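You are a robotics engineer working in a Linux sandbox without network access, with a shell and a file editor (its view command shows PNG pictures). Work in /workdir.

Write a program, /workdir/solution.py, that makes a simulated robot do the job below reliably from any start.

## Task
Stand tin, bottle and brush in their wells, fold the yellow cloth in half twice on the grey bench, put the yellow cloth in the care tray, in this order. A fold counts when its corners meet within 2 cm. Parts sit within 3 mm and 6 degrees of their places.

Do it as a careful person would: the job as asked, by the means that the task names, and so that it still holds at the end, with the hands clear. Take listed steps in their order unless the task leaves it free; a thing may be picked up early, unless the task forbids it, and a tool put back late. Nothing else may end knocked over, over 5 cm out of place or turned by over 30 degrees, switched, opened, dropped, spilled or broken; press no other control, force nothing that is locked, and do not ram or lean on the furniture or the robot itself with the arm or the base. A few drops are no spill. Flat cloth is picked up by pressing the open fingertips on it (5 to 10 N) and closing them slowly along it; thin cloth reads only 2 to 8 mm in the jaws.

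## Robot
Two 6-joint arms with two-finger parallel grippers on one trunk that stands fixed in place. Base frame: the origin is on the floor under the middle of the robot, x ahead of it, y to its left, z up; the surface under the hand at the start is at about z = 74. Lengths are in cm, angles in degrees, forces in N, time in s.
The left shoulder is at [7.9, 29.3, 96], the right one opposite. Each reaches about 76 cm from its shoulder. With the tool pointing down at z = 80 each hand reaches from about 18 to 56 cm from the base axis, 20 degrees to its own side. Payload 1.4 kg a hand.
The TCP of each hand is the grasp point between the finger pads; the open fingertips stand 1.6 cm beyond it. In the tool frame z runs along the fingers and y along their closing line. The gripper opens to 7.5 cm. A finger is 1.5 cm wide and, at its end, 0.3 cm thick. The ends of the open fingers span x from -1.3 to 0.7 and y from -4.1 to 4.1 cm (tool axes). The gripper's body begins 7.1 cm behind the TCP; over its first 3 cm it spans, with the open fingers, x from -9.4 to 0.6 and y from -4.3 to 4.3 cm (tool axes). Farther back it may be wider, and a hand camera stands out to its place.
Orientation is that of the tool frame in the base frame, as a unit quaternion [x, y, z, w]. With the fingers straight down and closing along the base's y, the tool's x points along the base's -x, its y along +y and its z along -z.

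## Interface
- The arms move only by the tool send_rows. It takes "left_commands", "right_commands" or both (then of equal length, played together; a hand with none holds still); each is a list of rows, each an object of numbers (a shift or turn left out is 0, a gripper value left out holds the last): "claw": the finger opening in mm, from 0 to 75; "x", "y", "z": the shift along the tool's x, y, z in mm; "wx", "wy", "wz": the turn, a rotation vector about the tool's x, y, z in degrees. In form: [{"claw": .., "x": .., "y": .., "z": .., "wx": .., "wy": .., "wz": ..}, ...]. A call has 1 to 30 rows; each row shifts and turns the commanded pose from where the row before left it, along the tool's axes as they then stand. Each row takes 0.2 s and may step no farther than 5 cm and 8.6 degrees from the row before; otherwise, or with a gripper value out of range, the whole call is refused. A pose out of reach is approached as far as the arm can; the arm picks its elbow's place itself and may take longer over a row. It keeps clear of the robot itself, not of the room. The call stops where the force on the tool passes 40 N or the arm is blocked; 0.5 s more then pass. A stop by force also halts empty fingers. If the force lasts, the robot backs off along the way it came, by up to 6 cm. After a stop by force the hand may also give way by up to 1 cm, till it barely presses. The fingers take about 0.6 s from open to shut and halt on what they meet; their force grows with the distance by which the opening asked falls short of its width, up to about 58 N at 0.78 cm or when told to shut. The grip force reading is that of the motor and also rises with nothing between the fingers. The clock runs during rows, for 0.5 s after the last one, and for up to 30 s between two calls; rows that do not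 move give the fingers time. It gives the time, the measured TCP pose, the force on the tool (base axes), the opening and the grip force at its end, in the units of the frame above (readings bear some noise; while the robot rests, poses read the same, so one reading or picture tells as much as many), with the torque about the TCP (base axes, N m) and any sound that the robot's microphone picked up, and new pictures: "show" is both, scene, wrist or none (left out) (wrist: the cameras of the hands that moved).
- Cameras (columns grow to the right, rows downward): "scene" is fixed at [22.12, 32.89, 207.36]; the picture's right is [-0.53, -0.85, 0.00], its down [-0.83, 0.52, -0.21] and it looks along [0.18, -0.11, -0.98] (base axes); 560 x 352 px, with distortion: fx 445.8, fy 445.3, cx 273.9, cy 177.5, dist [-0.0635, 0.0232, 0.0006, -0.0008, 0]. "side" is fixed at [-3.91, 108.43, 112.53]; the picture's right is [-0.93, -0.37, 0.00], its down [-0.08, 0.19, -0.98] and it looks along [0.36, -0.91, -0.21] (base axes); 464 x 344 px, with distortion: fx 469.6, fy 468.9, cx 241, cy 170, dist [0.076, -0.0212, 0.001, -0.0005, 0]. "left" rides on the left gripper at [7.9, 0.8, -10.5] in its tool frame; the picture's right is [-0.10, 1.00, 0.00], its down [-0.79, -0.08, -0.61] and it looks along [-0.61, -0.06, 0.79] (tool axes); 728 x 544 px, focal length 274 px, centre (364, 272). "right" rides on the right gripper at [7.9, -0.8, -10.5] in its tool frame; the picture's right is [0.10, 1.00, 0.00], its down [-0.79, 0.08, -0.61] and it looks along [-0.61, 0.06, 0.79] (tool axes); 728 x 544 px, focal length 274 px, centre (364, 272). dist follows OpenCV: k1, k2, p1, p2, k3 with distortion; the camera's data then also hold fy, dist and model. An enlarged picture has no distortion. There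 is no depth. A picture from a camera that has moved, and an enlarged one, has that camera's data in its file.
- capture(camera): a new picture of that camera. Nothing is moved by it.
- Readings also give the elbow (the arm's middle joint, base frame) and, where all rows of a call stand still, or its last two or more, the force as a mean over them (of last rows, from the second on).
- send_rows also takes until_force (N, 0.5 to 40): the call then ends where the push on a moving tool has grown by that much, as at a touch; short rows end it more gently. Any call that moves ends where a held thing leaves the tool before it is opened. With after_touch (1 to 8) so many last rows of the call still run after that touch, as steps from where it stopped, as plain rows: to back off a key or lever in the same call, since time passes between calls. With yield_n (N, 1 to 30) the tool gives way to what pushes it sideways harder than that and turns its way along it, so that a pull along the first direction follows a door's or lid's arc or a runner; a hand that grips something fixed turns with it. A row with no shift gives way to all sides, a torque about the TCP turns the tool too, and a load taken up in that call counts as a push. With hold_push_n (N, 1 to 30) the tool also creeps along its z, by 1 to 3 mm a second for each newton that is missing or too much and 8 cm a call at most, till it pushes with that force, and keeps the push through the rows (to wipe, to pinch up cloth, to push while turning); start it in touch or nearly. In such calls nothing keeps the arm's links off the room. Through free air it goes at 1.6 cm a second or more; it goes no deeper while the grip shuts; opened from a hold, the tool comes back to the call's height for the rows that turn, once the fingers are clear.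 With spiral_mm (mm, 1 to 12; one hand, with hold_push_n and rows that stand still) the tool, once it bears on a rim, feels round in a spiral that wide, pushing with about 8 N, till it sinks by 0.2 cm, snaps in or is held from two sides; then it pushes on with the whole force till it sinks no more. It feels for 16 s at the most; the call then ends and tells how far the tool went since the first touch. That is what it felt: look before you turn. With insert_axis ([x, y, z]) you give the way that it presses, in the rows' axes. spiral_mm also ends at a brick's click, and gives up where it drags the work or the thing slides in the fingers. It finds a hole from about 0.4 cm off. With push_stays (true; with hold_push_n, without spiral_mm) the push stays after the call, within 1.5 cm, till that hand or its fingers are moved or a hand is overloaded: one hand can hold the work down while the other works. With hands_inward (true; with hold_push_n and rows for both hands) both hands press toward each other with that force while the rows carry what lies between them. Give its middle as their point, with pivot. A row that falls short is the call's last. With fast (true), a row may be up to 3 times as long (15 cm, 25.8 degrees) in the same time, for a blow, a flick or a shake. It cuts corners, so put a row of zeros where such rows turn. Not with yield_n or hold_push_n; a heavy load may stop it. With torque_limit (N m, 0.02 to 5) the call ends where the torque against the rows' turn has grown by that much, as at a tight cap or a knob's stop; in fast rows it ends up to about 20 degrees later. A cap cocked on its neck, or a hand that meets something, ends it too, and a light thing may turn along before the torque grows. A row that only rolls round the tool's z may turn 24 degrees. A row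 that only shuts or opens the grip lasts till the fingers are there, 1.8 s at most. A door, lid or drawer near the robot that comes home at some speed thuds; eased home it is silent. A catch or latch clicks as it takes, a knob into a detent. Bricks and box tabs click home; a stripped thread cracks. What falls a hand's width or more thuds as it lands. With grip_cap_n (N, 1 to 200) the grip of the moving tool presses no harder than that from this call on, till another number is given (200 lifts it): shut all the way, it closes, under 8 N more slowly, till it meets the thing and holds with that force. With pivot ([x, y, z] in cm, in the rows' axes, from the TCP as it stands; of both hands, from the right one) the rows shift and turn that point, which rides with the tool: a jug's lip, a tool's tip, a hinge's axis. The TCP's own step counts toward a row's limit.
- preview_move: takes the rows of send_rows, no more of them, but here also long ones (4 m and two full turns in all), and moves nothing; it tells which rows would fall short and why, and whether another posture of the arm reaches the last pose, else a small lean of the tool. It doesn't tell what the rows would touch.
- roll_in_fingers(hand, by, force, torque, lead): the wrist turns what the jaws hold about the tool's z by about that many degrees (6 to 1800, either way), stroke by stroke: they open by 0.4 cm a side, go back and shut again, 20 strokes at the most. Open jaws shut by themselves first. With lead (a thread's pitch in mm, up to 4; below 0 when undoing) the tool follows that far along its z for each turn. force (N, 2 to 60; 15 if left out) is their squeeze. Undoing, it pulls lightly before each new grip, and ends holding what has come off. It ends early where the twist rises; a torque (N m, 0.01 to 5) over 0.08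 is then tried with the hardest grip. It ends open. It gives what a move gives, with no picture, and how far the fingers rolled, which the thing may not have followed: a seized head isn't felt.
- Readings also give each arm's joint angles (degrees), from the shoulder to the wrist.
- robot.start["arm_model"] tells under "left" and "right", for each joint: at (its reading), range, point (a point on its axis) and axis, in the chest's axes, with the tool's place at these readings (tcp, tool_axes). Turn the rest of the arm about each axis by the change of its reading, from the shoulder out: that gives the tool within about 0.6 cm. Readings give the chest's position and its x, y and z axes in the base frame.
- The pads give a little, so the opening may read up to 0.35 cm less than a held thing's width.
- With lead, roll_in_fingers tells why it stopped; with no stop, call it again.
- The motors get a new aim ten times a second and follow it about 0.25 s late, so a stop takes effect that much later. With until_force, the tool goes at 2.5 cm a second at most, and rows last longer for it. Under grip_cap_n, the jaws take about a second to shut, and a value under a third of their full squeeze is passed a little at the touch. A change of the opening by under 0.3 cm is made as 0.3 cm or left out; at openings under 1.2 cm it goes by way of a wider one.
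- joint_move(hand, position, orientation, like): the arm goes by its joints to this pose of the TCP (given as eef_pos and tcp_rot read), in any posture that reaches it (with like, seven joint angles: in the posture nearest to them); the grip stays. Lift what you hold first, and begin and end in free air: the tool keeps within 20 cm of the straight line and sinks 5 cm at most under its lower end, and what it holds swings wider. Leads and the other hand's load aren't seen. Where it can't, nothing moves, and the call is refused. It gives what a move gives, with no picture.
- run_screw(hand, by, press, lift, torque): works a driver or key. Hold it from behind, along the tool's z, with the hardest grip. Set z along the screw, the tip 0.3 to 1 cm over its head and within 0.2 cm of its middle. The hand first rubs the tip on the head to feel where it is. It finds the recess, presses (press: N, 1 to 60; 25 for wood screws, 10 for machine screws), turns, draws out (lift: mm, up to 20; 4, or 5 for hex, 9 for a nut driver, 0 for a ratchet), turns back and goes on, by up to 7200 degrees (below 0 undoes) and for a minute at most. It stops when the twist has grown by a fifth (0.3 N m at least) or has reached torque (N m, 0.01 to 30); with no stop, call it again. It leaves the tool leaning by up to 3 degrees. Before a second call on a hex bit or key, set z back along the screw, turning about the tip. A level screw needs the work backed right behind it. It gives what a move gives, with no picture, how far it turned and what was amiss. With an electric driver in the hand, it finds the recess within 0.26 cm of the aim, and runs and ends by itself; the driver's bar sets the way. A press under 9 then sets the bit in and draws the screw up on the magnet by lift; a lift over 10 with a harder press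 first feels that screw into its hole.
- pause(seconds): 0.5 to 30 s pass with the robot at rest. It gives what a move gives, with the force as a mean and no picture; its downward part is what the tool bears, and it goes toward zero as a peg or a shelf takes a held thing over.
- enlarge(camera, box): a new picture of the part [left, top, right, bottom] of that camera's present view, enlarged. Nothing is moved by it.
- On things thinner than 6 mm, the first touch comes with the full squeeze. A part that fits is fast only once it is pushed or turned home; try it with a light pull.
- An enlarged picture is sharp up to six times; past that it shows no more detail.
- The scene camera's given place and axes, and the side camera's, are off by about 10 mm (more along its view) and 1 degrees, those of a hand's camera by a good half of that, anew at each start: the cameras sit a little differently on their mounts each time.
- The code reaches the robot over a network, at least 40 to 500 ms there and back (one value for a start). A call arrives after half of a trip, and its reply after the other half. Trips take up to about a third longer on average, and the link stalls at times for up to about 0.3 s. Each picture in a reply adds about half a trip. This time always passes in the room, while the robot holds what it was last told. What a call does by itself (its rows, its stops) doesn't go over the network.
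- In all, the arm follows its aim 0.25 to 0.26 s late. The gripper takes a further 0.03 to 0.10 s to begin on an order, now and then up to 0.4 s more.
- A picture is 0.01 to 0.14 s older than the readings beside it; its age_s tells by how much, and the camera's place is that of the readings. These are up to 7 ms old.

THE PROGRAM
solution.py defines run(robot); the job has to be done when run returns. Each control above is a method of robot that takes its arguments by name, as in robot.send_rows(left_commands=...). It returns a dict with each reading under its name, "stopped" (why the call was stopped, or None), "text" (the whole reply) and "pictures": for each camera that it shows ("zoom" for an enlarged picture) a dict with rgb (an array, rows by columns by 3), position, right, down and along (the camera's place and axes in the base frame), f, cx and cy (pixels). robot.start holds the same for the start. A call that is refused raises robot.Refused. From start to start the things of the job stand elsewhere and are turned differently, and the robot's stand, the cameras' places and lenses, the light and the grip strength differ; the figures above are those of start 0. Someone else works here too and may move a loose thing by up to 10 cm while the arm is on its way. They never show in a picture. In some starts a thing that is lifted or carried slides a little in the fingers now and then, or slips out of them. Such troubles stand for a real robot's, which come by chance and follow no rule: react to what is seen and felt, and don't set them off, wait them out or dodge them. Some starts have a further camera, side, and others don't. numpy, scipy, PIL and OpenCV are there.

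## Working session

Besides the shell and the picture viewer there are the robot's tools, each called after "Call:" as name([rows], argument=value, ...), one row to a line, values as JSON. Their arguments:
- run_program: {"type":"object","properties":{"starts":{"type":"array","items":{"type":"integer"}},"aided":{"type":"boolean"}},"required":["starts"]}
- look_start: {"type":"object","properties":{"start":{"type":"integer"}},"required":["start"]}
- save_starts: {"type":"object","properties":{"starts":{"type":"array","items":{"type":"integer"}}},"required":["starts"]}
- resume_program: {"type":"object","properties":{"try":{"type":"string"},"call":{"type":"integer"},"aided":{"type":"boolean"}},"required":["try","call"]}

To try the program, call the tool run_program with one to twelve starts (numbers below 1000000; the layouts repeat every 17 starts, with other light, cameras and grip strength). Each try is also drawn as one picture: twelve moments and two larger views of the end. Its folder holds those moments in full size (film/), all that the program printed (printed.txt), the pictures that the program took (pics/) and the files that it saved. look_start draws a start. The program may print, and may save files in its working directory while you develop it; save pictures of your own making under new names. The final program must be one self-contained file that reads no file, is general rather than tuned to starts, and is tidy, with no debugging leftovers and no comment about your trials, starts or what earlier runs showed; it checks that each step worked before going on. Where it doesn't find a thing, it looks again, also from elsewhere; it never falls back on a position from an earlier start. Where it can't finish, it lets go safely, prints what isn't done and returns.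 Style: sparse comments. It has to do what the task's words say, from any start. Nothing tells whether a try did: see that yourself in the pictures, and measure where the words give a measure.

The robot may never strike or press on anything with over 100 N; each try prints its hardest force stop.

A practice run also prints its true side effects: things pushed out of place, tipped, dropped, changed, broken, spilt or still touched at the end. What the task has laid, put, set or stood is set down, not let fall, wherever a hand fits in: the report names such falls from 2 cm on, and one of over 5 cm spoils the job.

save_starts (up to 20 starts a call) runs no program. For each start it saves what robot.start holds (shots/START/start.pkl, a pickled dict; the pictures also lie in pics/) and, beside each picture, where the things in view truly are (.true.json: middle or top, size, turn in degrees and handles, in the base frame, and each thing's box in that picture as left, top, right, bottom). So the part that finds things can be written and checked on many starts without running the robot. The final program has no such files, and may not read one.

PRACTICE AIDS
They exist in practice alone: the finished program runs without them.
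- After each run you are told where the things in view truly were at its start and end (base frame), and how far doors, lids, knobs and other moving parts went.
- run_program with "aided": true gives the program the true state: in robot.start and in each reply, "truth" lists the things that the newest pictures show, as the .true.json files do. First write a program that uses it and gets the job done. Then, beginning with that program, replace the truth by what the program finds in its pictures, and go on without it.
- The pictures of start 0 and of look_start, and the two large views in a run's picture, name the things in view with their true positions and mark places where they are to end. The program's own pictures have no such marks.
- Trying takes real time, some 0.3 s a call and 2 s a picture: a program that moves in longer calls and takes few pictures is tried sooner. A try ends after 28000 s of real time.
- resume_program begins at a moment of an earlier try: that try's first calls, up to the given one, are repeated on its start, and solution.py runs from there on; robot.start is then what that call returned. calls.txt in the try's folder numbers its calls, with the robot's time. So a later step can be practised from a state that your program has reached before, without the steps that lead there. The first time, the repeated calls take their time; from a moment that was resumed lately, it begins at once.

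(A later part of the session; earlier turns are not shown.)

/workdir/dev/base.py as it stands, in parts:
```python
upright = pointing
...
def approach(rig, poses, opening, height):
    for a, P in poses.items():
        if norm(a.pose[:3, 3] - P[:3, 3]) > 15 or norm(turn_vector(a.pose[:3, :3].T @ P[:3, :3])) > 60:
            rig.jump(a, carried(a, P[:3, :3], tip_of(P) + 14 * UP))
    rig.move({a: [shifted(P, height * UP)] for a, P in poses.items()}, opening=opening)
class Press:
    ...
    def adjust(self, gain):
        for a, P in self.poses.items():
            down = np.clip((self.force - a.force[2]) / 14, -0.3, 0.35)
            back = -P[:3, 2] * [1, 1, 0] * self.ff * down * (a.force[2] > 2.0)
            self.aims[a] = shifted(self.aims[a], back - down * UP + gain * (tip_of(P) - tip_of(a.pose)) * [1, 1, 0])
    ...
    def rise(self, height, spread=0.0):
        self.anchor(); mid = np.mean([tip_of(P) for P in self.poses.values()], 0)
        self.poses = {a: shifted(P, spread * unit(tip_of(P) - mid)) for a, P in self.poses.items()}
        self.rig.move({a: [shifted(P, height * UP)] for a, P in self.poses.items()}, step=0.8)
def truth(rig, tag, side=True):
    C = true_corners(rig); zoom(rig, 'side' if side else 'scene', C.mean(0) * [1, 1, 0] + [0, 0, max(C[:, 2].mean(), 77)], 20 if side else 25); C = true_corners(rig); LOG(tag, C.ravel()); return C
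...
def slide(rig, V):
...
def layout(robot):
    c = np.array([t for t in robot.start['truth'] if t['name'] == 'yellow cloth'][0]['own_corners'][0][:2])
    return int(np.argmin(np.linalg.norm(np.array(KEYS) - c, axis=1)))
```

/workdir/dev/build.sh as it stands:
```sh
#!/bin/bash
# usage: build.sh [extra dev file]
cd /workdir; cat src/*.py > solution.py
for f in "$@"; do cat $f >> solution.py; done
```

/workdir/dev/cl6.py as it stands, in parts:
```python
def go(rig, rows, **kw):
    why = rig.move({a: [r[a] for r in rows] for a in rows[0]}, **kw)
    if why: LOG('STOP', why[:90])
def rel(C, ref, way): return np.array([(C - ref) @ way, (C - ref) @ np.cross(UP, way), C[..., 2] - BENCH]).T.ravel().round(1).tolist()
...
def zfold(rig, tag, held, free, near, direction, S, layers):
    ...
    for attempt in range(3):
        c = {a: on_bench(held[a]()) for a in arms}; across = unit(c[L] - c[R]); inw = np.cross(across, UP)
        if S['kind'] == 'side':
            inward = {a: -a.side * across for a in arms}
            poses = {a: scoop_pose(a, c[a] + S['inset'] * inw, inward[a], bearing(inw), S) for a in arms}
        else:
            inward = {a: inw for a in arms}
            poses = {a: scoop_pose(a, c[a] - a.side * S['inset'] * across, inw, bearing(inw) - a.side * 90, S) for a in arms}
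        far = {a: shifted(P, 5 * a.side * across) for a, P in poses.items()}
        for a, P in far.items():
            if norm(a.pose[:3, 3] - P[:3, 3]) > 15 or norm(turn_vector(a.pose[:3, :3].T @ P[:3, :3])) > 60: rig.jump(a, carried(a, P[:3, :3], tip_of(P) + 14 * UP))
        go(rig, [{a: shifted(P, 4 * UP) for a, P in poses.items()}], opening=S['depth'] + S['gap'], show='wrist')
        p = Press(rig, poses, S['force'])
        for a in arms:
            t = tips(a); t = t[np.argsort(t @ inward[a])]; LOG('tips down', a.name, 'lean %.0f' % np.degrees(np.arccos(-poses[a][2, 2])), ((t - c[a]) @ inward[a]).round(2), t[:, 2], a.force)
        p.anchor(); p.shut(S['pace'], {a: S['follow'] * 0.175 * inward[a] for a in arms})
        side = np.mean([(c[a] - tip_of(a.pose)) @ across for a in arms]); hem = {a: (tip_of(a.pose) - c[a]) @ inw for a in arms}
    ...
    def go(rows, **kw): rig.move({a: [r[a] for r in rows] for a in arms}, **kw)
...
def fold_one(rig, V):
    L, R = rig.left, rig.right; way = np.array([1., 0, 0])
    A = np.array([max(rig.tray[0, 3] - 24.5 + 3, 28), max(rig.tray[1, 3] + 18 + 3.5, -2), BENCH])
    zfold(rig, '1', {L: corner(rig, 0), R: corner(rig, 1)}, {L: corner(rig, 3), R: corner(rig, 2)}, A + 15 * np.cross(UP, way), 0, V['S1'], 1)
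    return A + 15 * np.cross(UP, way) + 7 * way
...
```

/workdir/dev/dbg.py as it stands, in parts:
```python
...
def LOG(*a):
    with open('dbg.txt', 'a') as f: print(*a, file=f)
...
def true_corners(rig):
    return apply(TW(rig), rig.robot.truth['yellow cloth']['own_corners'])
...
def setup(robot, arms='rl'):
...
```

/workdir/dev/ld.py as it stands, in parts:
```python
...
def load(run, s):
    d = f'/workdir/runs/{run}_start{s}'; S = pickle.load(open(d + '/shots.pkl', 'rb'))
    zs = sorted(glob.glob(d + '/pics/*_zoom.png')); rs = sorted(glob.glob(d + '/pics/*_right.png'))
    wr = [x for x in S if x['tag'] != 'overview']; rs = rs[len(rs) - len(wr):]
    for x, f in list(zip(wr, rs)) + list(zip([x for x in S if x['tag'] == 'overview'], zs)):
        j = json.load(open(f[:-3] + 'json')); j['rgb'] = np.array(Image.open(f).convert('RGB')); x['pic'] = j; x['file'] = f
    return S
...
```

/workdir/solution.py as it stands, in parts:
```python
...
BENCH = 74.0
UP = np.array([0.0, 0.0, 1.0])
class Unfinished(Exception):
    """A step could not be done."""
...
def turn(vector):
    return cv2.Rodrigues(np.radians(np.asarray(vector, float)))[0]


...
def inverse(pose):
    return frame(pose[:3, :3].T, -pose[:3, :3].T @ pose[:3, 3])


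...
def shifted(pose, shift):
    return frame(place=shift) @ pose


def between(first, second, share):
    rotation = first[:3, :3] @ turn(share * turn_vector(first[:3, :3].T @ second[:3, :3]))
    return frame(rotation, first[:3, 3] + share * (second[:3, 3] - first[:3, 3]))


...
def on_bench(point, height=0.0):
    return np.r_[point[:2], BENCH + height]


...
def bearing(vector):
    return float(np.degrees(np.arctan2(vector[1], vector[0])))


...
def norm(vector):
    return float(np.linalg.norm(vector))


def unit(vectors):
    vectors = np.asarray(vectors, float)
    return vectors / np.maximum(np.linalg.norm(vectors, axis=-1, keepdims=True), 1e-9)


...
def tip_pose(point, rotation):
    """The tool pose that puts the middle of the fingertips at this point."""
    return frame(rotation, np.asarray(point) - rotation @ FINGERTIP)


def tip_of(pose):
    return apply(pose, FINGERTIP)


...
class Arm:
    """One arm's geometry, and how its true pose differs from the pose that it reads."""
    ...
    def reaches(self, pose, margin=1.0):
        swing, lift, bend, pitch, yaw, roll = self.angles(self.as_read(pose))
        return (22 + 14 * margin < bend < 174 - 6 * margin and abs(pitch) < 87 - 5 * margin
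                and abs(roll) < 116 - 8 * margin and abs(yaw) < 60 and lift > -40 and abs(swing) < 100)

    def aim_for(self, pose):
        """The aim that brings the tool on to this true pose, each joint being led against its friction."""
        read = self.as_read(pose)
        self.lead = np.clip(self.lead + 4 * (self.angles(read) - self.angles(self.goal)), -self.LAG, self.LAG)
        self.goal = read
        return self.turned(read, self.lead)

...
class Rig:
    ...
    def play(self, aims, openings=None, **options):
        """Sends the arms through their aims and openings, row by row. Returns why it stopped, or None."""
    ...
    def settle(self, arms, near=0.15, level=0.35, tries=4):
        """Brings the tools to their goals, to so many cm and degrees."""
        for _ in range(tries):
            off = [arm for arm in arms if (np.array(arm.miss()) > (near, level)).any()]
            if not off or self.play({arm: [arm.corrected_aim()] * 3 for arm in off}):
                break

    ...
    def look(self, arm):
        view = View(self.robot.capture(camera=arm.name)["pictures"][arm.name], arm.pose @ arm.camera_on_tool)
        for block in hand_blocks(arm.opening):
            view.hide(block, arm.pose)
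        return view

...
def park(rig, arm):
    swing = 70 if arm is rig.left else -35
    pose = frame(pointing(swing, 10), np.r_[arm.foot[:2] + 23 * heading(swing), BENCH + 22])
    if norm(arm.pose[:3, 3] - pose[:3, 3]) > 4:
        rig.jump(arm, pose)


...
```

```bash
cd /workdir && cat dev/x9.py dev/x10.py dev/x11.py; for r in 016 018 019; do echo "#### $r";  grep -hvE "^  #|sighting|fingers" runs/${r}_start*/dbg.txt | sed -e "s/  */ /g; s/'//g" | cut -c1-200 | head -50; done; which gcc g++ cc clang tcc rustc; pip list 2>/dev/null | head -40
```

```text
@guarded
def run(robot):
    k = layout(robot); rig = setup(robot); L, R = rig.left, rig.right; rng = np.random.default_rng(k)
    K = slide(rig, {}); rec = []
    for cyc in range(7):
        W = (3.3, 3.8, 4.3)[(cyc + k) % 3]; force = (5, 9)[rng.integers(2)]; pace = (0, 3)[rng.integers(2)]; inset = (2.2, 3.2, 4.2)[rng.integers(3)]
        off = {a: rng.uniform(-0.6, 0.6) for a in (L, R)}
        def plan(K):
            mids = {L: (K[0] + K[3]) / 2, R: (K[1] + K[2]) / 2}; e = unit(mids[R] - mids[L])
            return {a: level_pose(a, mids[a] + a.side * inset * e + off[a] * np.cross(UP, e) + 0.1 * UP, bearing(e) + 90, 15 if inset > 4 else 10) for a in (L, R)}, e
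        approach(rig, plan(K)[0], W, 6)
        K = seen_corners(rig, L, K, (0, 3)); K = seen_corners(rig, R, K, (1, 2))
        poses, e = plan(K); inw = np.cross(UP, e); C0 = true_corners(rig)[rig.o]
        p = Press(rig, poses, force); t0 = {a: tips(a) for a in (L, R)}; f0 = [(a.force, a.torque) for a in (L, R)]; w0 = [L.opening, R.opening]
        p.anchor(); p.shut(pace); C1 = true_corners(rig)[rig.o]; t1 = {a: tip_of(a.pose) for a in (L, R)}; w1 = [L.opening, R.opening]
        rec.append(dict(W=W, force=force, pace=pace, inset=inset, off=[off[L], off[R]], K=K.copy(), C0=C0, C1=C1, t0=[t0[L], t0[R]], t1=[t1[L], t1[R]], w0=w0, w1=w1, f0=f0, lean=[np.degrees(np.arccos(-poses[a][2, 2])) for a in (L, R)], inw=inw))
        p.fingers(list(np.arange(1.2, W + 0.8, 0.4)), None, 2); p.rise(3)
        _pk.dump(rec, open('rec.pkl', 'wb'))
@guarded
def run(robot):
    k = layout(robot); rig = setup(robot); z = k % 3 != 2
    V = dict(S1=dict(depth=(3.4, 2.8)[k // 6 % 2], gap=0.7, rise=(0.12, 0.2)[k % 2], follow=1, inset=3.0, force=6, pace=1), z=z, hang=28.4, hem=1.9, h=(1.0, 1.8)[k // 3 % 2], open=4.0, rfollow=1 if z else 0, wipe=0 if z else 4,
             S2=dict(depth=3.4, gap=0.7, rise=0.35, follow=1, inset=(7.0, 5.5)[k // 6 % 2], force=6, pace=1), z2=k % 2 == 0, hem2=1.9, h2=1.6, wipe2=0 if k % 2 == 0 else 4)
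    LOG('V', V)
    K = slide(rig, V)
    m = fold1z(rig, V, K)
    fold2z(rig, V, m)
def rows_between(a, b, n):
    out = []; cur = a
    for s in np.linspace(0, 1, n + 1)[1:]:
        nxt = between(a, b, s); st = inverse(cur) @ nxt; cur = nxt
        out.append(dict(zip(("x", "y", "z", "wx", "wy", "wz"), np.r_[10 * st[:3, 3], turn_vector(st[:3, :3])].round(4).tolist())))
    return out
@guarded
def run(robot):
    k = layout(robot); robot = Spy(robot); rig = Rig(robot); L, R = rig.left, rig.right
    # line: bearing of the line from the right hand to the left one; yaw, lean of each; roll outward
    cfgs = [[(90, 0, 0, 0, 20, r) for r in (0, 12, 25, 40)] + [(90, -30, 30, 10, 10, 15)], [(0, -90, 90, 0, 15, r) for r in (0, 12, 25, 40)] + [(0, -90, 90, 20, 35, 20)],
            [(45, -45, -45, 0, 0, r) for r in (12, 25)] + [(90, -90, 90, l, l, 0) for l in (20, 30, 40)] + [(90, -90, 0, 20, 15, 0)]][k % 3]
    for line, yl, yr, ll, lr, roll in cfgs:
        u = np.r_[heading(line), 0]; c = np.array([36, 8, BENCH + 10.])
        pose = lambda a, span: tip_pose(c + a.side * span / 2 * u, turn(a.side * roll * np.cross(UP, u)) @ upright(*((yl, ll) if a is L else (yr, lr))))
        try:
            park(rig, L); park(rig, R)
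            for a in (L, R): rig.jump(a, pose(a, 26))
            rig.grip([L, R], [0])
            r = robot.r.preview_move(left_commands=rows_between(L.aim, L.as_read(pose(L, 4)), 22), right_commands=rows_between(R.aim, R.as_read(pose(R, 4)), 22))
            why = rig.move({a: [pose(a, 4)] for a in (L, R)}, step=0.5)
            LOG('CFG', (line, yl, yr, ll, lr, roll), 'span %.1f' % norm(tip_of(L.pose) - tip_of(R.pose)), 'miss', np.array(L.miss()), np.array(R.miss()), why, '|', r['text'][:330].replace('\n', ' '))
            robot.capture(camera='scene')
            rig.move({a: [pose(a, 26)] for a in (L, R)})
        except Exception as e: LOG('CFG', (line, yl, yr, ll, lr, roll), repr(e)[:200])
#### 016
slide end [array([ 0.12, -0.2 , 0.17]), array([0.54, 0.41, 0.62])] [2.2 0.5 2.4] [1. 4.6 3.8]
slid [25.19 39.69 74.1 25.98 9.89 74.1 56.08 9.78 74.1 55.19 40.08 74.1 ]
SLID wanted [-2.18 -8.07] [ 2.04 -8.83] got [-2.4 -8.3 3. -8.2]
SEEN left 0 [ 0.31 -0.13] [ 0.38 -0.22]
SEEN left 3 [0.11 0.03] [0.02 0. ]
SEEN right 1 [-0.36 0.9 ] [-0.09 0.79]
SEEN right 2 [0.3 0.93] [0.13 0.88]
SEEN left 0 [ 0.42 -0.32] [ 0.51 -0.31]
SEEN left 3 [ 0.1 -0.1] [ 0.07 -0.2 ]
SEEN right 1 [-0.23 1.37] [0.09 1.44]
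SEEN right 2 [1.42 1.6 ] [1.28 1.59]
 capped [(0.24, array([ 0.12, 0.06, -0. ]), np.float64(3.6)), (0.24, array([ 0.05, 0.09, -0.02]), np.float64(5.0))]
SEEN left 0 [ 0.38 -0.19] [ 0.49 -0.22]
SEEN left 3 [ 0.12 -0.04] [ 0.09 -0.09]
SEEN right 1 [-0.37 0.91] [-0.03 1.01]
SEEN right 2 [0.45 0.85] [0.31 0.83]
SEEN left 0 [ 0.27 -0.12] [ 0.43 -0.14]
SEEN left 3 [0.12 0.02] [ 0. -0.05]
SEEN right 1 [-0.45 1.03] [-0.19 1.16]
SEEN right 2 [0.3 1.11] [0.11 1.05]
SEEN left 0 [ 0.41 -0.36] [ 0.49 -0.37]
SEEN left 3 [ 0.23 -0.04] [ 0.17 -0.08]
SEEN right 1 [-0.77 1.1 ] [-0.46 1.3 ]
SEEN right 2 [0.35 1.24] [0.17 1.23]
SEEN left 0 [ 0.34 -0.26] [ 0.47 -0.28]
SEEN left 3 [ 0.19 -0.07] [ 0.1 -0.1]
SEEN right 1 [-0.15 2.32] [0.07 2.5 ]
SEEN right 2 None [2.61 3.26]
UNFINISHED reach right [44.19 15.91 74.1 ]
slide end [array([0.35, 0.02, 0.2 ]), array([0.5 , 0.52, 0.33])] [2.7 1. 5.7] [3.2 3.4 5.7]
slid [32.58 26.17 74.1 33.9 -3.94 74.1 64.2 -3.42 74.1 62.99 26.88 74.1 ]
SLID wanted [-5.44 -3.96] [-4.88 -4.36] got [-5.01 -3.89 -4.11 -3.79]
SEEN left 0 [ 0.3 -0. ] [ 0.47 -0.09]
SEEN left 3 [ 0.14 -0.01] [ 0.03 -0.07]
SEEN right 1 [0.04 0.08] [0.24 0.12]
SEEN right 2 [0.15 0.27] [-0.02 0.26]
SEEN left 0 [0.24 0.02] [ 0.39 -0.04]
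SEEN left 3 [0.23 0.01] [ 0.12 -0.02]
SEEN right 1 [-0.01 0.1 ] [0.32 0.12]
SEEN right 2 [0.28 0.17] [0.15 0.16]
 capped [(0.87, array([ 0.43, -0.01, 0.03]), np.float64(9.1)), (0.26, array([0.11, 0.17, 0.02]), np.float64(7.1))]
SEEN left 0 [ 0.1 -0.21] [ 0.22 -0.3 ]
SEEN left 3 [ 0.15 -0.32] [ 0.12 -0.44]
SEEN right 1 [-0.02 0.56] [0.19 0.68]
SEEN right 2 [0.93 0.91] [0.79 0.86]
 capped [(0.27, array([ 0.34, -0.05, -0.04]), np.float64(4.7)), (0.23, array([ 0.22, 0.2 , -0.02]), np.float64(5.1))]
SEEN left 0 [ 0.09 -0.1 ] [ 0.28 -0.09]
SEEN left 3 [ 0.19 -0.1 ] [ 0.15 -0.21]
SEEN right 1 [-0.15 0.26] [0.12 0.44]
SEEN right 2 [0.22 0.4 ] [0.09 0.37]
#### 018
CFG (90, 0, 0, 0, 20, 0) KeyError(left_eef_pos)
CFG (90, 0, 0, 0, 20, 12) KeyError(left_eef_pos)
CFG (90, 0, 0, 0, 20, 25) KeyError(left_eef_pos)
CFG (90, 0, 0, 0, 20, 40) KeyError(left_eef_pos)
CFG (90, -30, 30, 10, 10, 15) KeyError(left_eef_pos)
CFG (0, -90, 90, 0, 15, 0) KeyError(left_eef_pos)
CFG (0, -90, 90, 0, 15, 12) KeyError(left_eef_pos)
CFG (0, -90, 90, 0, 15, 25) KeyError(left_eef_pos)
CFG (0, -90, 90, 0, 15, 40) KeyError(left_eef_pos)
CFG (0, -90, 90, 20, 35, 20) KeyError(left_eef_pos)
CFG (45, -45, -45, 0, 0, 12) KeyError(left_eef_pos)
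CFG (45, -45, -45, 0, 0, 25) KeyError(left_eef_pos)
CFG (90, -90, 90, 20, 20, 0) KeyError(left_eef_pos)
CFG (90, -90, 90, 30, 30, 0) KeyError(left_eef_pos)
CFG (90, -90, 90, 40, 40, 0) KeyError(left_eef_pos)
CFG (90, -90, 0, 20, 15, 0) KeyError(left_eef_pos)
#### 019
CFG (90, 0, 0, 0, 20, 0) span 13.0 miss [0. 0.] [0. 0.] stopped in row 15 (left hand): the arm was blocked (arm near the other arm); the commanded pose is now the measured one | every row is in reach
CFG (90, 0, 0, 0, 20, 12) span 4.9 miss [0.26 0.15] [0.65 0.18] None | every row is in reach
CFG (90, 0, 0, 0, 20, 25) span 4.4 miss [0.19 0.59] [0.33 0.21] None | every row is in reach
CFG (90, 0, 0, 0, 20, 40) span 4.4 miss [0.22 0.3 ] [0.39 0.33] None | every row is in reach
CFG (90, -30, 30, 10, 10, 15) span 9.8 miss [0. 0.] [0. 0.] stopped in row 21 (left hand): the arm was blocked (hand on the other arm); the commanded pose is now the measured one | every row is in rea
CFG (0, -90, 90, 0, 15, 0) span 17.2 miss [0. 0.] [0. 0.] stopped in row 8 (left hand): the arm was blocked (arm near the other arm); the commanded pose is now the measured one | every row is in reach
CFG (0, -90, 90, 0, 15, 12) span 15.2 miss [14.26 40.76] [0.22 0.35] None | every row is in reach
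CFG (0, -90, 90, 0, 15, 25) span 23.1 miss [23.15 70.7 ] [0.25 0.45] None | every row is in reach
CFG (0, -90, 90, 0, 15, 40) span 27.1 miss [27.7 87.7] [0.37 0.54] None | every row is in reach
CFG (0, -90, 90, 20, 35, 20) span 15.2 miss [14.15 38.98] [0.31 0.16] None | every row is in reach
CFG (45, -45, -45, 0, 0, 12) span 6.7 miss [0. 0.] [0. 0.] stopped in row 22 (left hand): the arm was blocked (arm near the other arm); the commanded pose is now the measured one | every row is in rea
CFG (45, -45, -45, 0, 0, 25) span 5.8 miss [1.76 4.02] [0.25 0.73] None | every row is in reach
CFG (90, -90, 90, 20, 20, 0) span 11.8 miss [3.99 1.02] [3.79 1.14] None | every row is in reach
CFG (90, -90, 90, 30, 30, 0) span 9.2 miss [2.53 4.44] [2.89 5.09] None | every row is in reach
CFG (90, -90, 90, 40, 40, 0) span 4.6 miss [0.38 0.47] [0.55 0.66] None | every row is in reach
CFG (90, -90, 0, 20, 15, 0) span 13.0 miss [0. 0.] [0. 0.] stopped in row 15 (left hand): the arm was blocked (arm near the other arm); the commanded pose is now the measured one | every row is in reawhich: no gcc in (/usr/local/sbin:/usr/local/bin:/usr/sbin:/usr/bin:/sbin:/bin)
which: no g++ in (/usr/local/sbin:/usr/local/bin:/usr/sbin:/usr/bin:/sbin:/bin)
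which: no cc in (/usr/local/sbin:/usr/local/bin:/usr/sbin:/usr/bin:/sbin:/bin)
which: no clang in (/usr/local/sbin:/usr/local/bin:/usr/sbin:/usr/bin:/sbin:/bin)
which: no tcc in (/usr/local/sbin:/usr/local/bin:/usr/sbin:/usr/bin:/sbin:/bin)
which: no rustc in (/usr/local/sbin:/usr/local/bin:/usr/sbin:/usr/bin:/sbin:/bin)
```

```bash
cd /workdir && python3 -c "
import json,glob,numpy as np
for s in range(17):
    f=glob.glob(f'shots/{s}/**/*scene.true.json',recursive=True)[0]
    T=json.load(open(f)); T=T if isinstance(T,list) else T.get('things',T)
    d={t['name']:t for t in T}
    b=d['grey bench']; print(s,b['top'],b.get('size'),d['care tray']['top'], [ (t['name'],t.get('middle')) for t in T if t.get('middle') and 35<t['middle'][1]-b['top'][1]<85 and t['middle'][0]>5 and t['name']!='yellow cloth'][:3] if s<3 else '')
"; ls shots/0 shots/0/pics
```

```text
0 [63.8, 0.3, 74.0] [118.0, 81.5] [47.5, -7.0, 74.6] []
1 [73.7, -9.7, 74.0] [118.0, 81.5] [57.5, -17.0, 74.6] []
2 [68.7, -4.7, 74.0] [118.0, 81.5] [52.5, -12.0, 74.6] []
3 [73.7, -9.7, 74.0] [118.0, 81.5] [57.5, -17.0, 74.6] 
4 [73.7, -9.7, 74.0] [118.0, 81.5] [57.5, -17.0, 74.6] 
5 [73.7, -9.7, 74.0] [118.0, 81.5] [57.5, -17.0, 74.6] 
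6 [68.8, 0.3, 74.0] [118.0, 81.5] [52.5, -7.0, 74.6] 
7 [73.7, -9.7, 74.0] [118.0, 81.5] [57.5, -17.0, 74.6] 
8 [73.7, -9.7, 74.0] [118.0, 81.5] [57.5, -17.0, 74.6] 
9 [63.7, -14.7, 74.0] [118.0, 81.5] [47.5, -22.0, 74.6] 
10 [68.7, -4.7, 74.0] [118.0, 81.5] [52.5, -12.0, 74.6] 
11 [73.7, -9.7, 74.0] [118.0, 81.5] [57.5, -17.0, 74.6] 
12 [63.7, -9.7, 74.0] [118.0, 81.5] [47.5, -17.0, 74.6] 
13 [58.7, -4.7, 74.0] [118.0, 81.5] [42.5, -12.0, 74.6] 
14 [68.7, -4.7, 74.0] [118.0, 81.5] [52.5, -12.0, 74.6] 
15 [68.7, -4.7, 74.0] [118.0, 81.5] [52.5, -12.0, 74.6] 
16 [73.7, -14.7, 74.0] [118.0, 81.5] [57.5, -22.0, 74.6] 
shots/0:
pics
start.pkl

shots/0/pics:
000_left.json
000_left.png
000_left.true.json
000_right.json
000_right.png
000_right.true.json
000_scene.json
000_scene.png
000_scene.true.json
000_side.json
000_side.png
000_side.true.json
```

View /workdir/start0/pics/000_side.png

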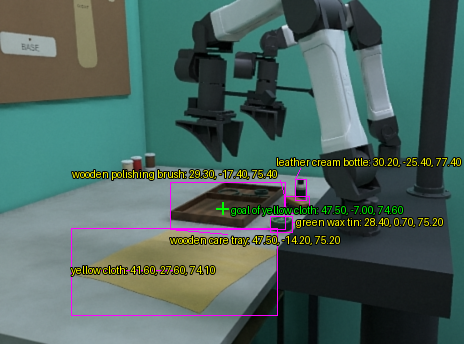

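```bash
cd /workdir && python3 -c "
import cv2,numpy as np
ims=[cv2.resize(cv2.imread(f'shots/{s}/pics/000_scene.png')[0:230,60:400],None,fx=2,fy=2,interpolation=cv2.INTER_CUBIC) for s in (0,5,9,13)]
cv2.imwrite('t.png',np.vstack([np.hstack(ims[:2]),np.hstack(ims[2:])]))"; cat src/h_cloth.py src/a_geometry.py
```

```text
# ---------------------------------------------------------------- seeing the cloth

def cloth_patches(view):
    """The outlines of the yellow patches on the bench, largest first, without their hidden parts."""
    mask = (is_yellow(view.rgb) & (view.hidden == 0)).astype(np.uint8)
    contours = cv2.findContours(cv2.morphologyEx(mask, cv2.MORPH_OPEN, np.ones((3, 3), np.uint8)),
                                cv2.RETR_EXTERNAL, cv2.CHAIN_APPROX_NONE)[0]
    blocked = cv2.dilate(np.pad(view.hidden[1:-1, 1:-1], 1, constant_values=1), np.ones((5, 5), np.uint8))
    patches = []
    for pixels in (contour[:, 0] for contour in contours if len(contour) > 40):
        points = view.on_level(pixels, BENCH + 0.15)
        ahead = apply(inverse(view.pose), points)[:, 2] > 0
        if ahead.all() and (np.abs(np.median(points, 0)[:2] - (50, 8)) < (36, 48)).all():
            area = cv2.contourArea(points[:, :2].astype(np.float32))
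            patches.append((area, points[blocked[pixels[:, 1], pixels[:, 0]] == 0] * [1, 1, 0] + BENCH * UP))
    return [points for area, points in sorted(patches, key=lambda patch: -patch[0]) if area > 2]


def cloth_outline(view):
    points = np.concatenate(cloth_patches(view) + [np.zeros((0, 3))])
    return points[np.unique(np.rint(points / 0.15), axis=0, return_index=True)[1]]


def fit_side(outline, start, end, width):
    """The straight part of an outline near a line, as a point and a direction, or None."""
    middle, along = (start + end) / 2, unit(end - start)
    across = np.cross(UP, along)
    run, off = (outline - middle) @ along, (outline - middle) @ across
    near = (np.abs(run) < norm(end - start) / 2) & (np.abs(off) < width)
    run, off = run[near], off[near]
    if len(run) < 12:
        return None
    slopes, offsets = np.mgrid[-0.3:0.31:0.02, -width:width:0.1].reshape(2, -1)
    votes = np.maximum(1 - ((off - slopes[:, None] * run - offsets[:, None]) / 0.35) ** 2, 0).sum(1)
    best = (votes * (1 - np.abs(slopes))).argmax()
    close = np.abs(off - slopes[best] * run - offsets[best]) < 0.4
    if close.sum() < 12 or np.ptp(run[close]) < 2:
        return None
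    slope, offset = np.polyfit(run[close], off[close], 1)
    return middle + offset * across, unit(along + slope * across)


def crossing(first, second):
    (point, along), (other, way) = first, second
    return point + along * np.cross(other - point, way)[2] / np.cross(along, way)[2]


def fit_corner(outline, corner, ways, width=2.5, reach=8.0):
    """The outline's corner near this one, whose sides leave it in these two directions, or None."""
    for width in (width, 1.0):
        sides = [fit_side(outline, corner + 0.5 * way, corner + reach * way, width) for way in ways]
        if any(side is None for side in sides):
            return None
        corner, ways = crossing(*sides), [way for _, way in sides]
    return corner


def cloth_corners(outline):
    """The corners of a four-sided outline: near left, near right, far right, far left."""
    box = cv2.boxPoints(cv2.minAreaRect(outline[:, :2].astype(np.float32))).astype(float)
    box = np.c_[box, np.full(4, BENCH)][np.argsort([(bearing(corner - box.mean(0)) - 90) % 360 for corner in box])]
    sides = [fit_side(outline, start, end, 2.0) or (start, unit(end - start))
             for start, end in zip(box, np.roll(box, -1, 0))]
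    return np.array([crossing(sides[k - 1], sides[k]) for k in range(4)])


def find_cloth(rig, middle, half):
    for arm in rig.arms:
        park(rig, arm)
    for middle, half in ((middle, half), (np.array([50, 10, BENCH]), 55)):
        patches = cloth_patches(rig.overview(middle, half))
        if patches:
            return cloth_corners(patches[0])
    raise Unfinished("the cloth was not found")


"""Stands tin, bottle and brush in their wells, folds the cloth twice and lays it in the tray.

Lengths are in cm and angles in degrees. Poses are 4x4 matrices in a frame in which the bench is
level at BENCH. The cameras and the arms are calibrated against the tray while the program runs.
"""
import cv2
import numpy as np
from scipy.ndimage import map_coordinates
from scipy.optimize import least_squares
from scipy.spatial.transform import Rotation

BENCH = 74.0
UP = np.array([0.0, 0.0, 1.0])


class Unfinished(Exception):
    """A step could not be done."""


# ---------------------------------------------------------------- geometry

def turn(vector):
    return cv2.Rodrigues(np.radians(np.asarray(vector, float)))[0]


def turn_vector(matrix):
    return Rotation.from_matrix(matrix).as_rotvec(degrees=True)


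def frame(rotation=np.eye(3), place=(0, 0, 0)):
    pose = np.eye(4)
    pose[:3, :3], pose[:3, 3] = rotation, place
    return pose


def inverse(pose):
    return frame(pose[:3, :3].T, -pose[:3, :3].T @ pose[:3, 3])


def apply(pose, points):
    return np.asarray(points, float) @ pose[:3, :3].T + pose[:3, 3]


def about(pivot, change):
    """A turn by change[:3] about the pivot, then a shift by change[3:]."""
    rotation = turn(change[:3])
    return frame(rotation, pivot - rotation @ pivot + change[3:])


def change_of(pivot, pose):
    return np.r_[turn_vector(pose[:3, :3]), apply(pose, pivot) - pivot]


def shifted(pose, shift):
    return frame(place=shift) @ pose


def between(first, second, share):
    rotation = first[:3, :3] @ turn(share * turn_vector(first[:3, :3].T @ second[:3, :3]))
    return frame(rotation, first[:3, 3] + share * (second[:3, 3] - first[:3, 3]))


def flat(x, y, yaw=0.0, z=BENCH):
    return frame(turn([0, 0, yaw]), [x, y, z])


def on_bench(point, height=0.0):
    return np.r_[point[:2], BENCH + height]


def pointing(yaw, lean=0.0):
    """The tool's rotation with the fingers down, leaning forward about their closing line."""
    return turn([0, 0, yaw]) @ turn([0, -lean, 0]) @ np.diag([-1.0, 1.0, -1.0])


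def bearing(vector):
    return float(np.degrees(np.arctan2(vector[1], vector[0])))


def heading(angle):
    return np.array([np.cos(np.radians(angle)), np.sin(np.radians(angle))])


def wrap(angle, period=360.0):
    return (angle + period / 2) % period - period / 2


def norm(vector):
    return float(np.linalg.norm(vector))


def unit(vectors):
    vectors = np.asarray(vectors, float)
    return vectors / np.maximum(np.linalg.norm(vectors, axis=-1, keepdims=True), 1e-9)


def nearest_rotation(matrix):
    left, _, right = np.linalg.svd(matrix)
    return left @ right
```

View /workdir/t.png

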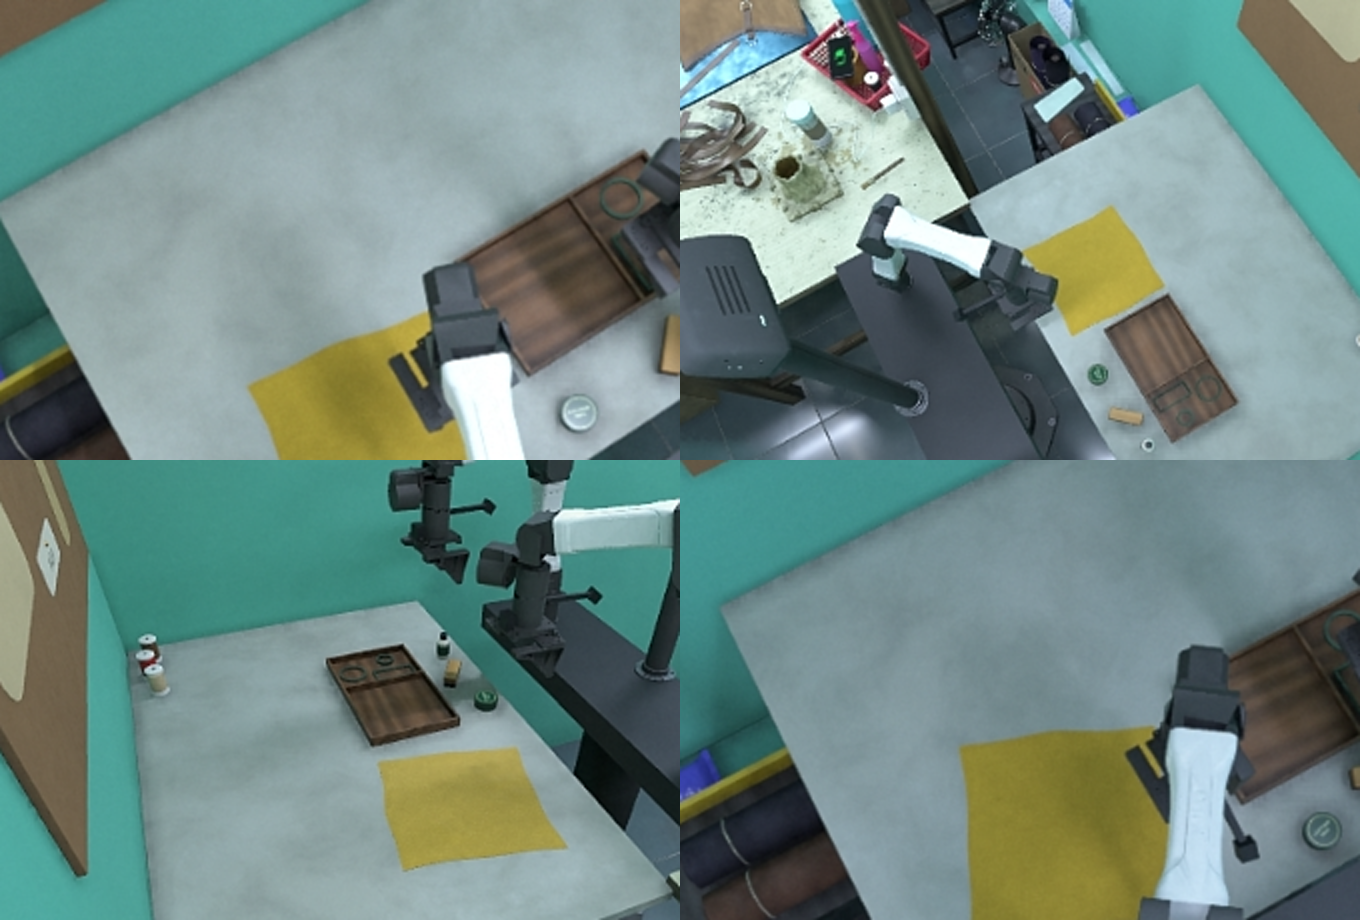

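```bash
cd /workdir && cat > dev/cl8.py <<'EOF'
def rolled(arm, point, way, roll, least=0):
    for lean in sorted(np.arange(-20, 36, 2.5), key=lambda l: abs(l - least - 0.1)):
        P = tip_pose(point, turn(roll * np.cross(way, UP)) @ upright(bearing(way) + 90, lean))
        if arm.reaches(P, 0.5): return P
    raise Unfinished('reach3 %s %s %s' % (arm.name, point, roll))
def lower_side(way, roll):
    r = np.radians(roll); return -np.sign(roll) * way * np.cos(r) - UP * abs(np.sin(r))
def drag(rig, arm, P, shift, opening, force, spin=0):
    approach(rig, {arm: P}, opening, 4); p = Press(rig, {arm: P}, force); n = int(max(norm(shift) / 3, abs(spin) / 15)) + 1; P0 = P
    for k in list(range(1, n + 1)) + [n]:
        p.adjust(0.5); Q = tip_pose(tip_of(P0) + shift * k / n, turn([0, 0, spin * k / n]) @ P0[:3, :3])
        aims = [between(p.poses[arm], Q, s) @ inverse(p.poses[arm]) @ p.aims[arm] for s in (0.25, 0.5, 0.75, 1, 1)]
        p.aims[arm], p.poses[arm] = aims[-1], Q; rig.play({arm: aims})
    LOG('drag end', tip_of(arm.pose) - tip_of(Q), arm.force)
    p.rise(6)
def fold_two(rig, S):
    L, R = rig.left, rig.right; park(rig, R); HELD, FREE = [0, 3], [1, 2]; T = lambda idx: true_corners(rig)[rig.o][idx]
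    truth(rig, 'strip', False); way = unit(on_bench(T(FREE).mean(0)) - on_bench(T(HELD).mean(0))); far = np.cross(UP, way)
    edge = rig.tray[1, 3] + 73.5; o = on_bench(T(HELD).mean(0)); o = o + way * ((T(HELD) - o) @ way).min()
    pairs = lambda: rel(true_corners(rig)[rig.o][[0, 1]] - true_corners(rig)[rig.o][[3, 2]] + BENCH * UP, 0, way)
    before = pairs(); shift = np.array([0, edge + S['flap'] - (o + S['inset'] * far)[1], 0])
    drag(rig, L, rolled(L, o + 7 * far + (S['flap'] + 5.5) * way + 0.3 * UP, way, 0), shift, 6, 8)
    truth(rig, 'over'); rig.look(L); way = unit(on_bench(T(FREE).mean(0)) - on_bench(T(HELD).mean(0))); far = np.cross(UP, way)
    LOG('OVER', 'wanted %.1f got %.1f' % (shift[1], T(HELD).mean(0)[1] - o[1]), 'dir %.0f' % bearing(way), 'held', (T(HELD) - [0, edge, BENCH])[:, 1:].ravel().round(1), 'pairs', before, pairs())
    root = on_bench(T(HELD).mean(0)) + S['inset'] * far; root = root + way * (edge - root[1]) / way[1]
    W = 7.2; r = S['roll']; d = lower_side(way, r); at = lambda k, h, w=W: rolled(L, root - k * way + h * UP - w / 2 * d, way, r)
    go(rig, [{L: at(6, 4)}], opening=W, show='wrist'); go(rig, [{L: at(5, -3.0)}, {L: at(1.0, -3.0)}], step=1.2, show='wrist')
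    go(rig, [{L: at(0.9, -1.5)}, {L: at(0.4, 0.2)}], step=0.6, show='wrist'); truth(rig, 'under'); u = rel(T(HELD), root, way)
    ws = list(np.arange(W - 0.6, 1.2, -0.6)) + [0, 0, 0, 0]
    why = rig.play({L: [L.aim_for(at(0.4, 0.2, max(w, 0.3))) for w in ws]}, {L: ws}, show='wrist'); truth(rig, 'shut')
    tip0 = tip_of(L.pose); flap = np.linalg.norm(np.cross(T(HELD) - tip0, far), axis=1); side = (T(HELD).mean(0) - tip0) @ far
    LOG('TAKE2', 'w', L.opening, 'under', u, 'shut', rel(T(HELD), tip0, way), 'flap', flap, why)
    F = on_bench(T(FREE).mean(0)); reach = (F - tip0) @ way - flap.mean(); H = S['apex']; r2 = -S['roll2']
    path = [(0.04, 0.25), (0.15, 0.62), (0.32, 0.9), (0.5, 1), (0.68, 0.88), (0.85, 0.55)]
    rows = [{L: rolled(L, on_bench(tip0, 1 + h * (H - 1)) + s * reach * way, way, r + (r2 - r) * s / 0.85)} for s, h in path]
    go(rig, rows[:4], step=1.0, show='wrist'); truth(rig, 'apex'); go(rig, rows[4:], step=1.0, show='wrist'); truth(rig, 'near')
    LOG('NEAR2', 'held', rel(T(HELD), tip_of(L.pose), way), 'free', rel(T(FREE), F, way))
    F = on_bench(T(FREE).mean(0)); side = (T(HELD).mean(0) - tip_of(L.pose)) @ far; end = F - side * far - flap.mean() * way + S['h'] * UP
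    go(rig, [{L: rolled(L, end + UP, way, r2)}, {L: rolled(L, end, way, r2)}], step=0.6); rig.settle([L], 0.15, 1.0, 2); truth(rig, 'down')
    LOG('DOWN2', 'held', rel(T(HELD), F, way), 'free', rel(T(FREE), F, way), 'tip', rel(tip_of(L.pose), F, way), L.force)
    d = lower_side(way, r2); ws = [1.3, 2, 2.7, 3.4, 4.1, 4.5, 4.5]
    rig.play({L: [L.aim_for(rolled(L, end - w / 2 * d, way, r2)) for w in ws]}, {L: ws}, show='wrist')
    go(rig, [{L: rolled(L, end - 2.25 * d + k * way + h * UP, way, r2)} for k, h in ((4.5, 0.5), (6, 5))], step=0.6, show='wrist')
    C = truth(rig, 'fold2'); LOG('GAPS2', 'held', rel(T(HELD), F, way), 'free', rel(T(FREE), F, way), 'max %.1f' % max(norm(a - b) for a in C for b in C))
    P = rolled(L, F + 5 * far - 6 * way + 0.6 * UP, way, 0); go(rig, [{L: shifted(P, 5 * UP)}], opening=6, show='wrist'); p = Press(rig, {L: P}, 6); p.rise(8); park(rig, L)
    C = truth(rig, 'pat', False); LOG('PAT2', 'held', rel(T(HELD), F, way), 'free', rel(T(FREE), F, way), 'max %.1f' % max(norm(a - b) for a in C for b in C))
EOF
cat > dev/x15.py <<'EOF'
@guarded
def run(robot):
    k = layout(robot); rig = setup(robot)
    S1 = dict(kind='end', depth=3.7, gap=0.7, rise=0.12, follow=1, inset=(2.0, 2.6)[k % 2], force=7, pace=1, hem=(2.8, 2.1), h=1.8, open=4.0, rfollow=1, leans=(10, 15, 20, 25, 30, 35))
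    S2 = dict(inset=(2.5, 4.5, 7.0)[k % 3], flap=(2.6, 3.4)[k // 3 % 2], apex=(9, 12)[k // 6 % 2], roll=45, roll2=40, h=1.2)
    V = dict(S1=S1); LOG('V', k, S1['inset'], S2)
    slide(rig, V)
    fold_one(rig, V)
    fold_two(rig, S2)
EOF
sed -i 's/far = {a: shifted(P, 5 \* a.side \* across) for a, P in poses.items()}/far = {a: shifted(P, (-3 * across if a is R else 3 * inw)) for a, P in poses.items()}/' dev/cl6.py
dev/build.sh dev/dbg.py dev/base.py dev/cl6.py dev/cl8.py dev/x15.py
cat > dev/t25.py <<'EOF'
import pickle,sys; sys.path.insert(0,'.')
from solution import *
st=pickle.load(open('shots/0/start.pkl','rb')); L=Arm('left',st); way=np.array([0,-1.,0])
for tx,ty in [(47.5,-14.2),(57.5,-24.2),(52.5,-14.2),(47.5,-29.2),(42.5,-19.2),(57.5,-29.2)]:
    x=max(tx-24.5+3,28)+5; e=ty+73.5; out=[]
    for y,z,r in [(e+3.5,6.5,45),(e+2.5,-0.5,45),(e-2,-0.5,45),(e,0.2,45),(e-12,12,0),(e-21,6,-40),(e-24,1.2,-40),(e-31,7,-40)]:
        try: P=rolled(L,np.array([x,y,74+z]),way,r); out.append(int(round(np.degrees(np.arcsin(P[0,2])))))
        except Unfinished: out.append(None)
    print(tx,ty,out)
EOF
python3 dev/t25.py
```

```text
47.5 -14.2 [None, 35, 22, 30, 0, 0, 0, 0]
57.5 -24.2 [22, 18, 7, 12, 0, 0, 0, 0]
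52.5 -14.2 [None, None, 25, 30, 0, 0, 0, 0]
47.5 -29.2 [5, 0, 0, 0, 0, 0, 0, 0]
42.5 -19.2 [30, 20, 7, 15, 0, 0, 0, 0]
57.5 -29.2 [12, 7, 0, 2, 0, 0, 0, 7]
```

```bash
cd /workdir && python3 - <<'EOF'
s=open('dev/cl8.py').read()
old=s[s.index("    W = 7.2; r = S['roll']"):s.index("    go(rig, [{L: at(0.9, -1.5)}")]
new='''    W = 7.2; at = lambda k, h, w=W: rolled(L, root - k * way + h * UP - w / 2 * lower_side(way, r), way, r)
    for r in (45, 40, 35, 30, 25):
        deep = min(3.0, W * np.sin(np.radians(r)) - 1.4); d = lower_side(way, r)
        try:
            if max(abs(at(*p)[0, 2]) for p in ((S['flap'] + 1, 2.5), (S['flap'] + 1, -deep), (0.4, 0.2, 0.3))) < 0.35: break
        except Unfinished: pass
    LOG('ROLL', r)
    go(rig, [{L: at(S['flap'] + 1, 2.5)}], opening=W, show='wrist'); go(rig, [{L: at(S['flap'] + 1, -deep)}, {L: at(1.0, -deep)}], step=1.2, show='wrist')
'''
s=s.replace(old,new).replace("at(0.9, -1.5)","at(0.9, -deep / 2)")
open('dev/cl8.py','w').write(s)
EOF
dev/build.sh dev/dbg.py dev/base.py dev/cl6.py dev/cl8.py dev/x15.py && python3 -c "import solution"
```

```text
(no output)
```

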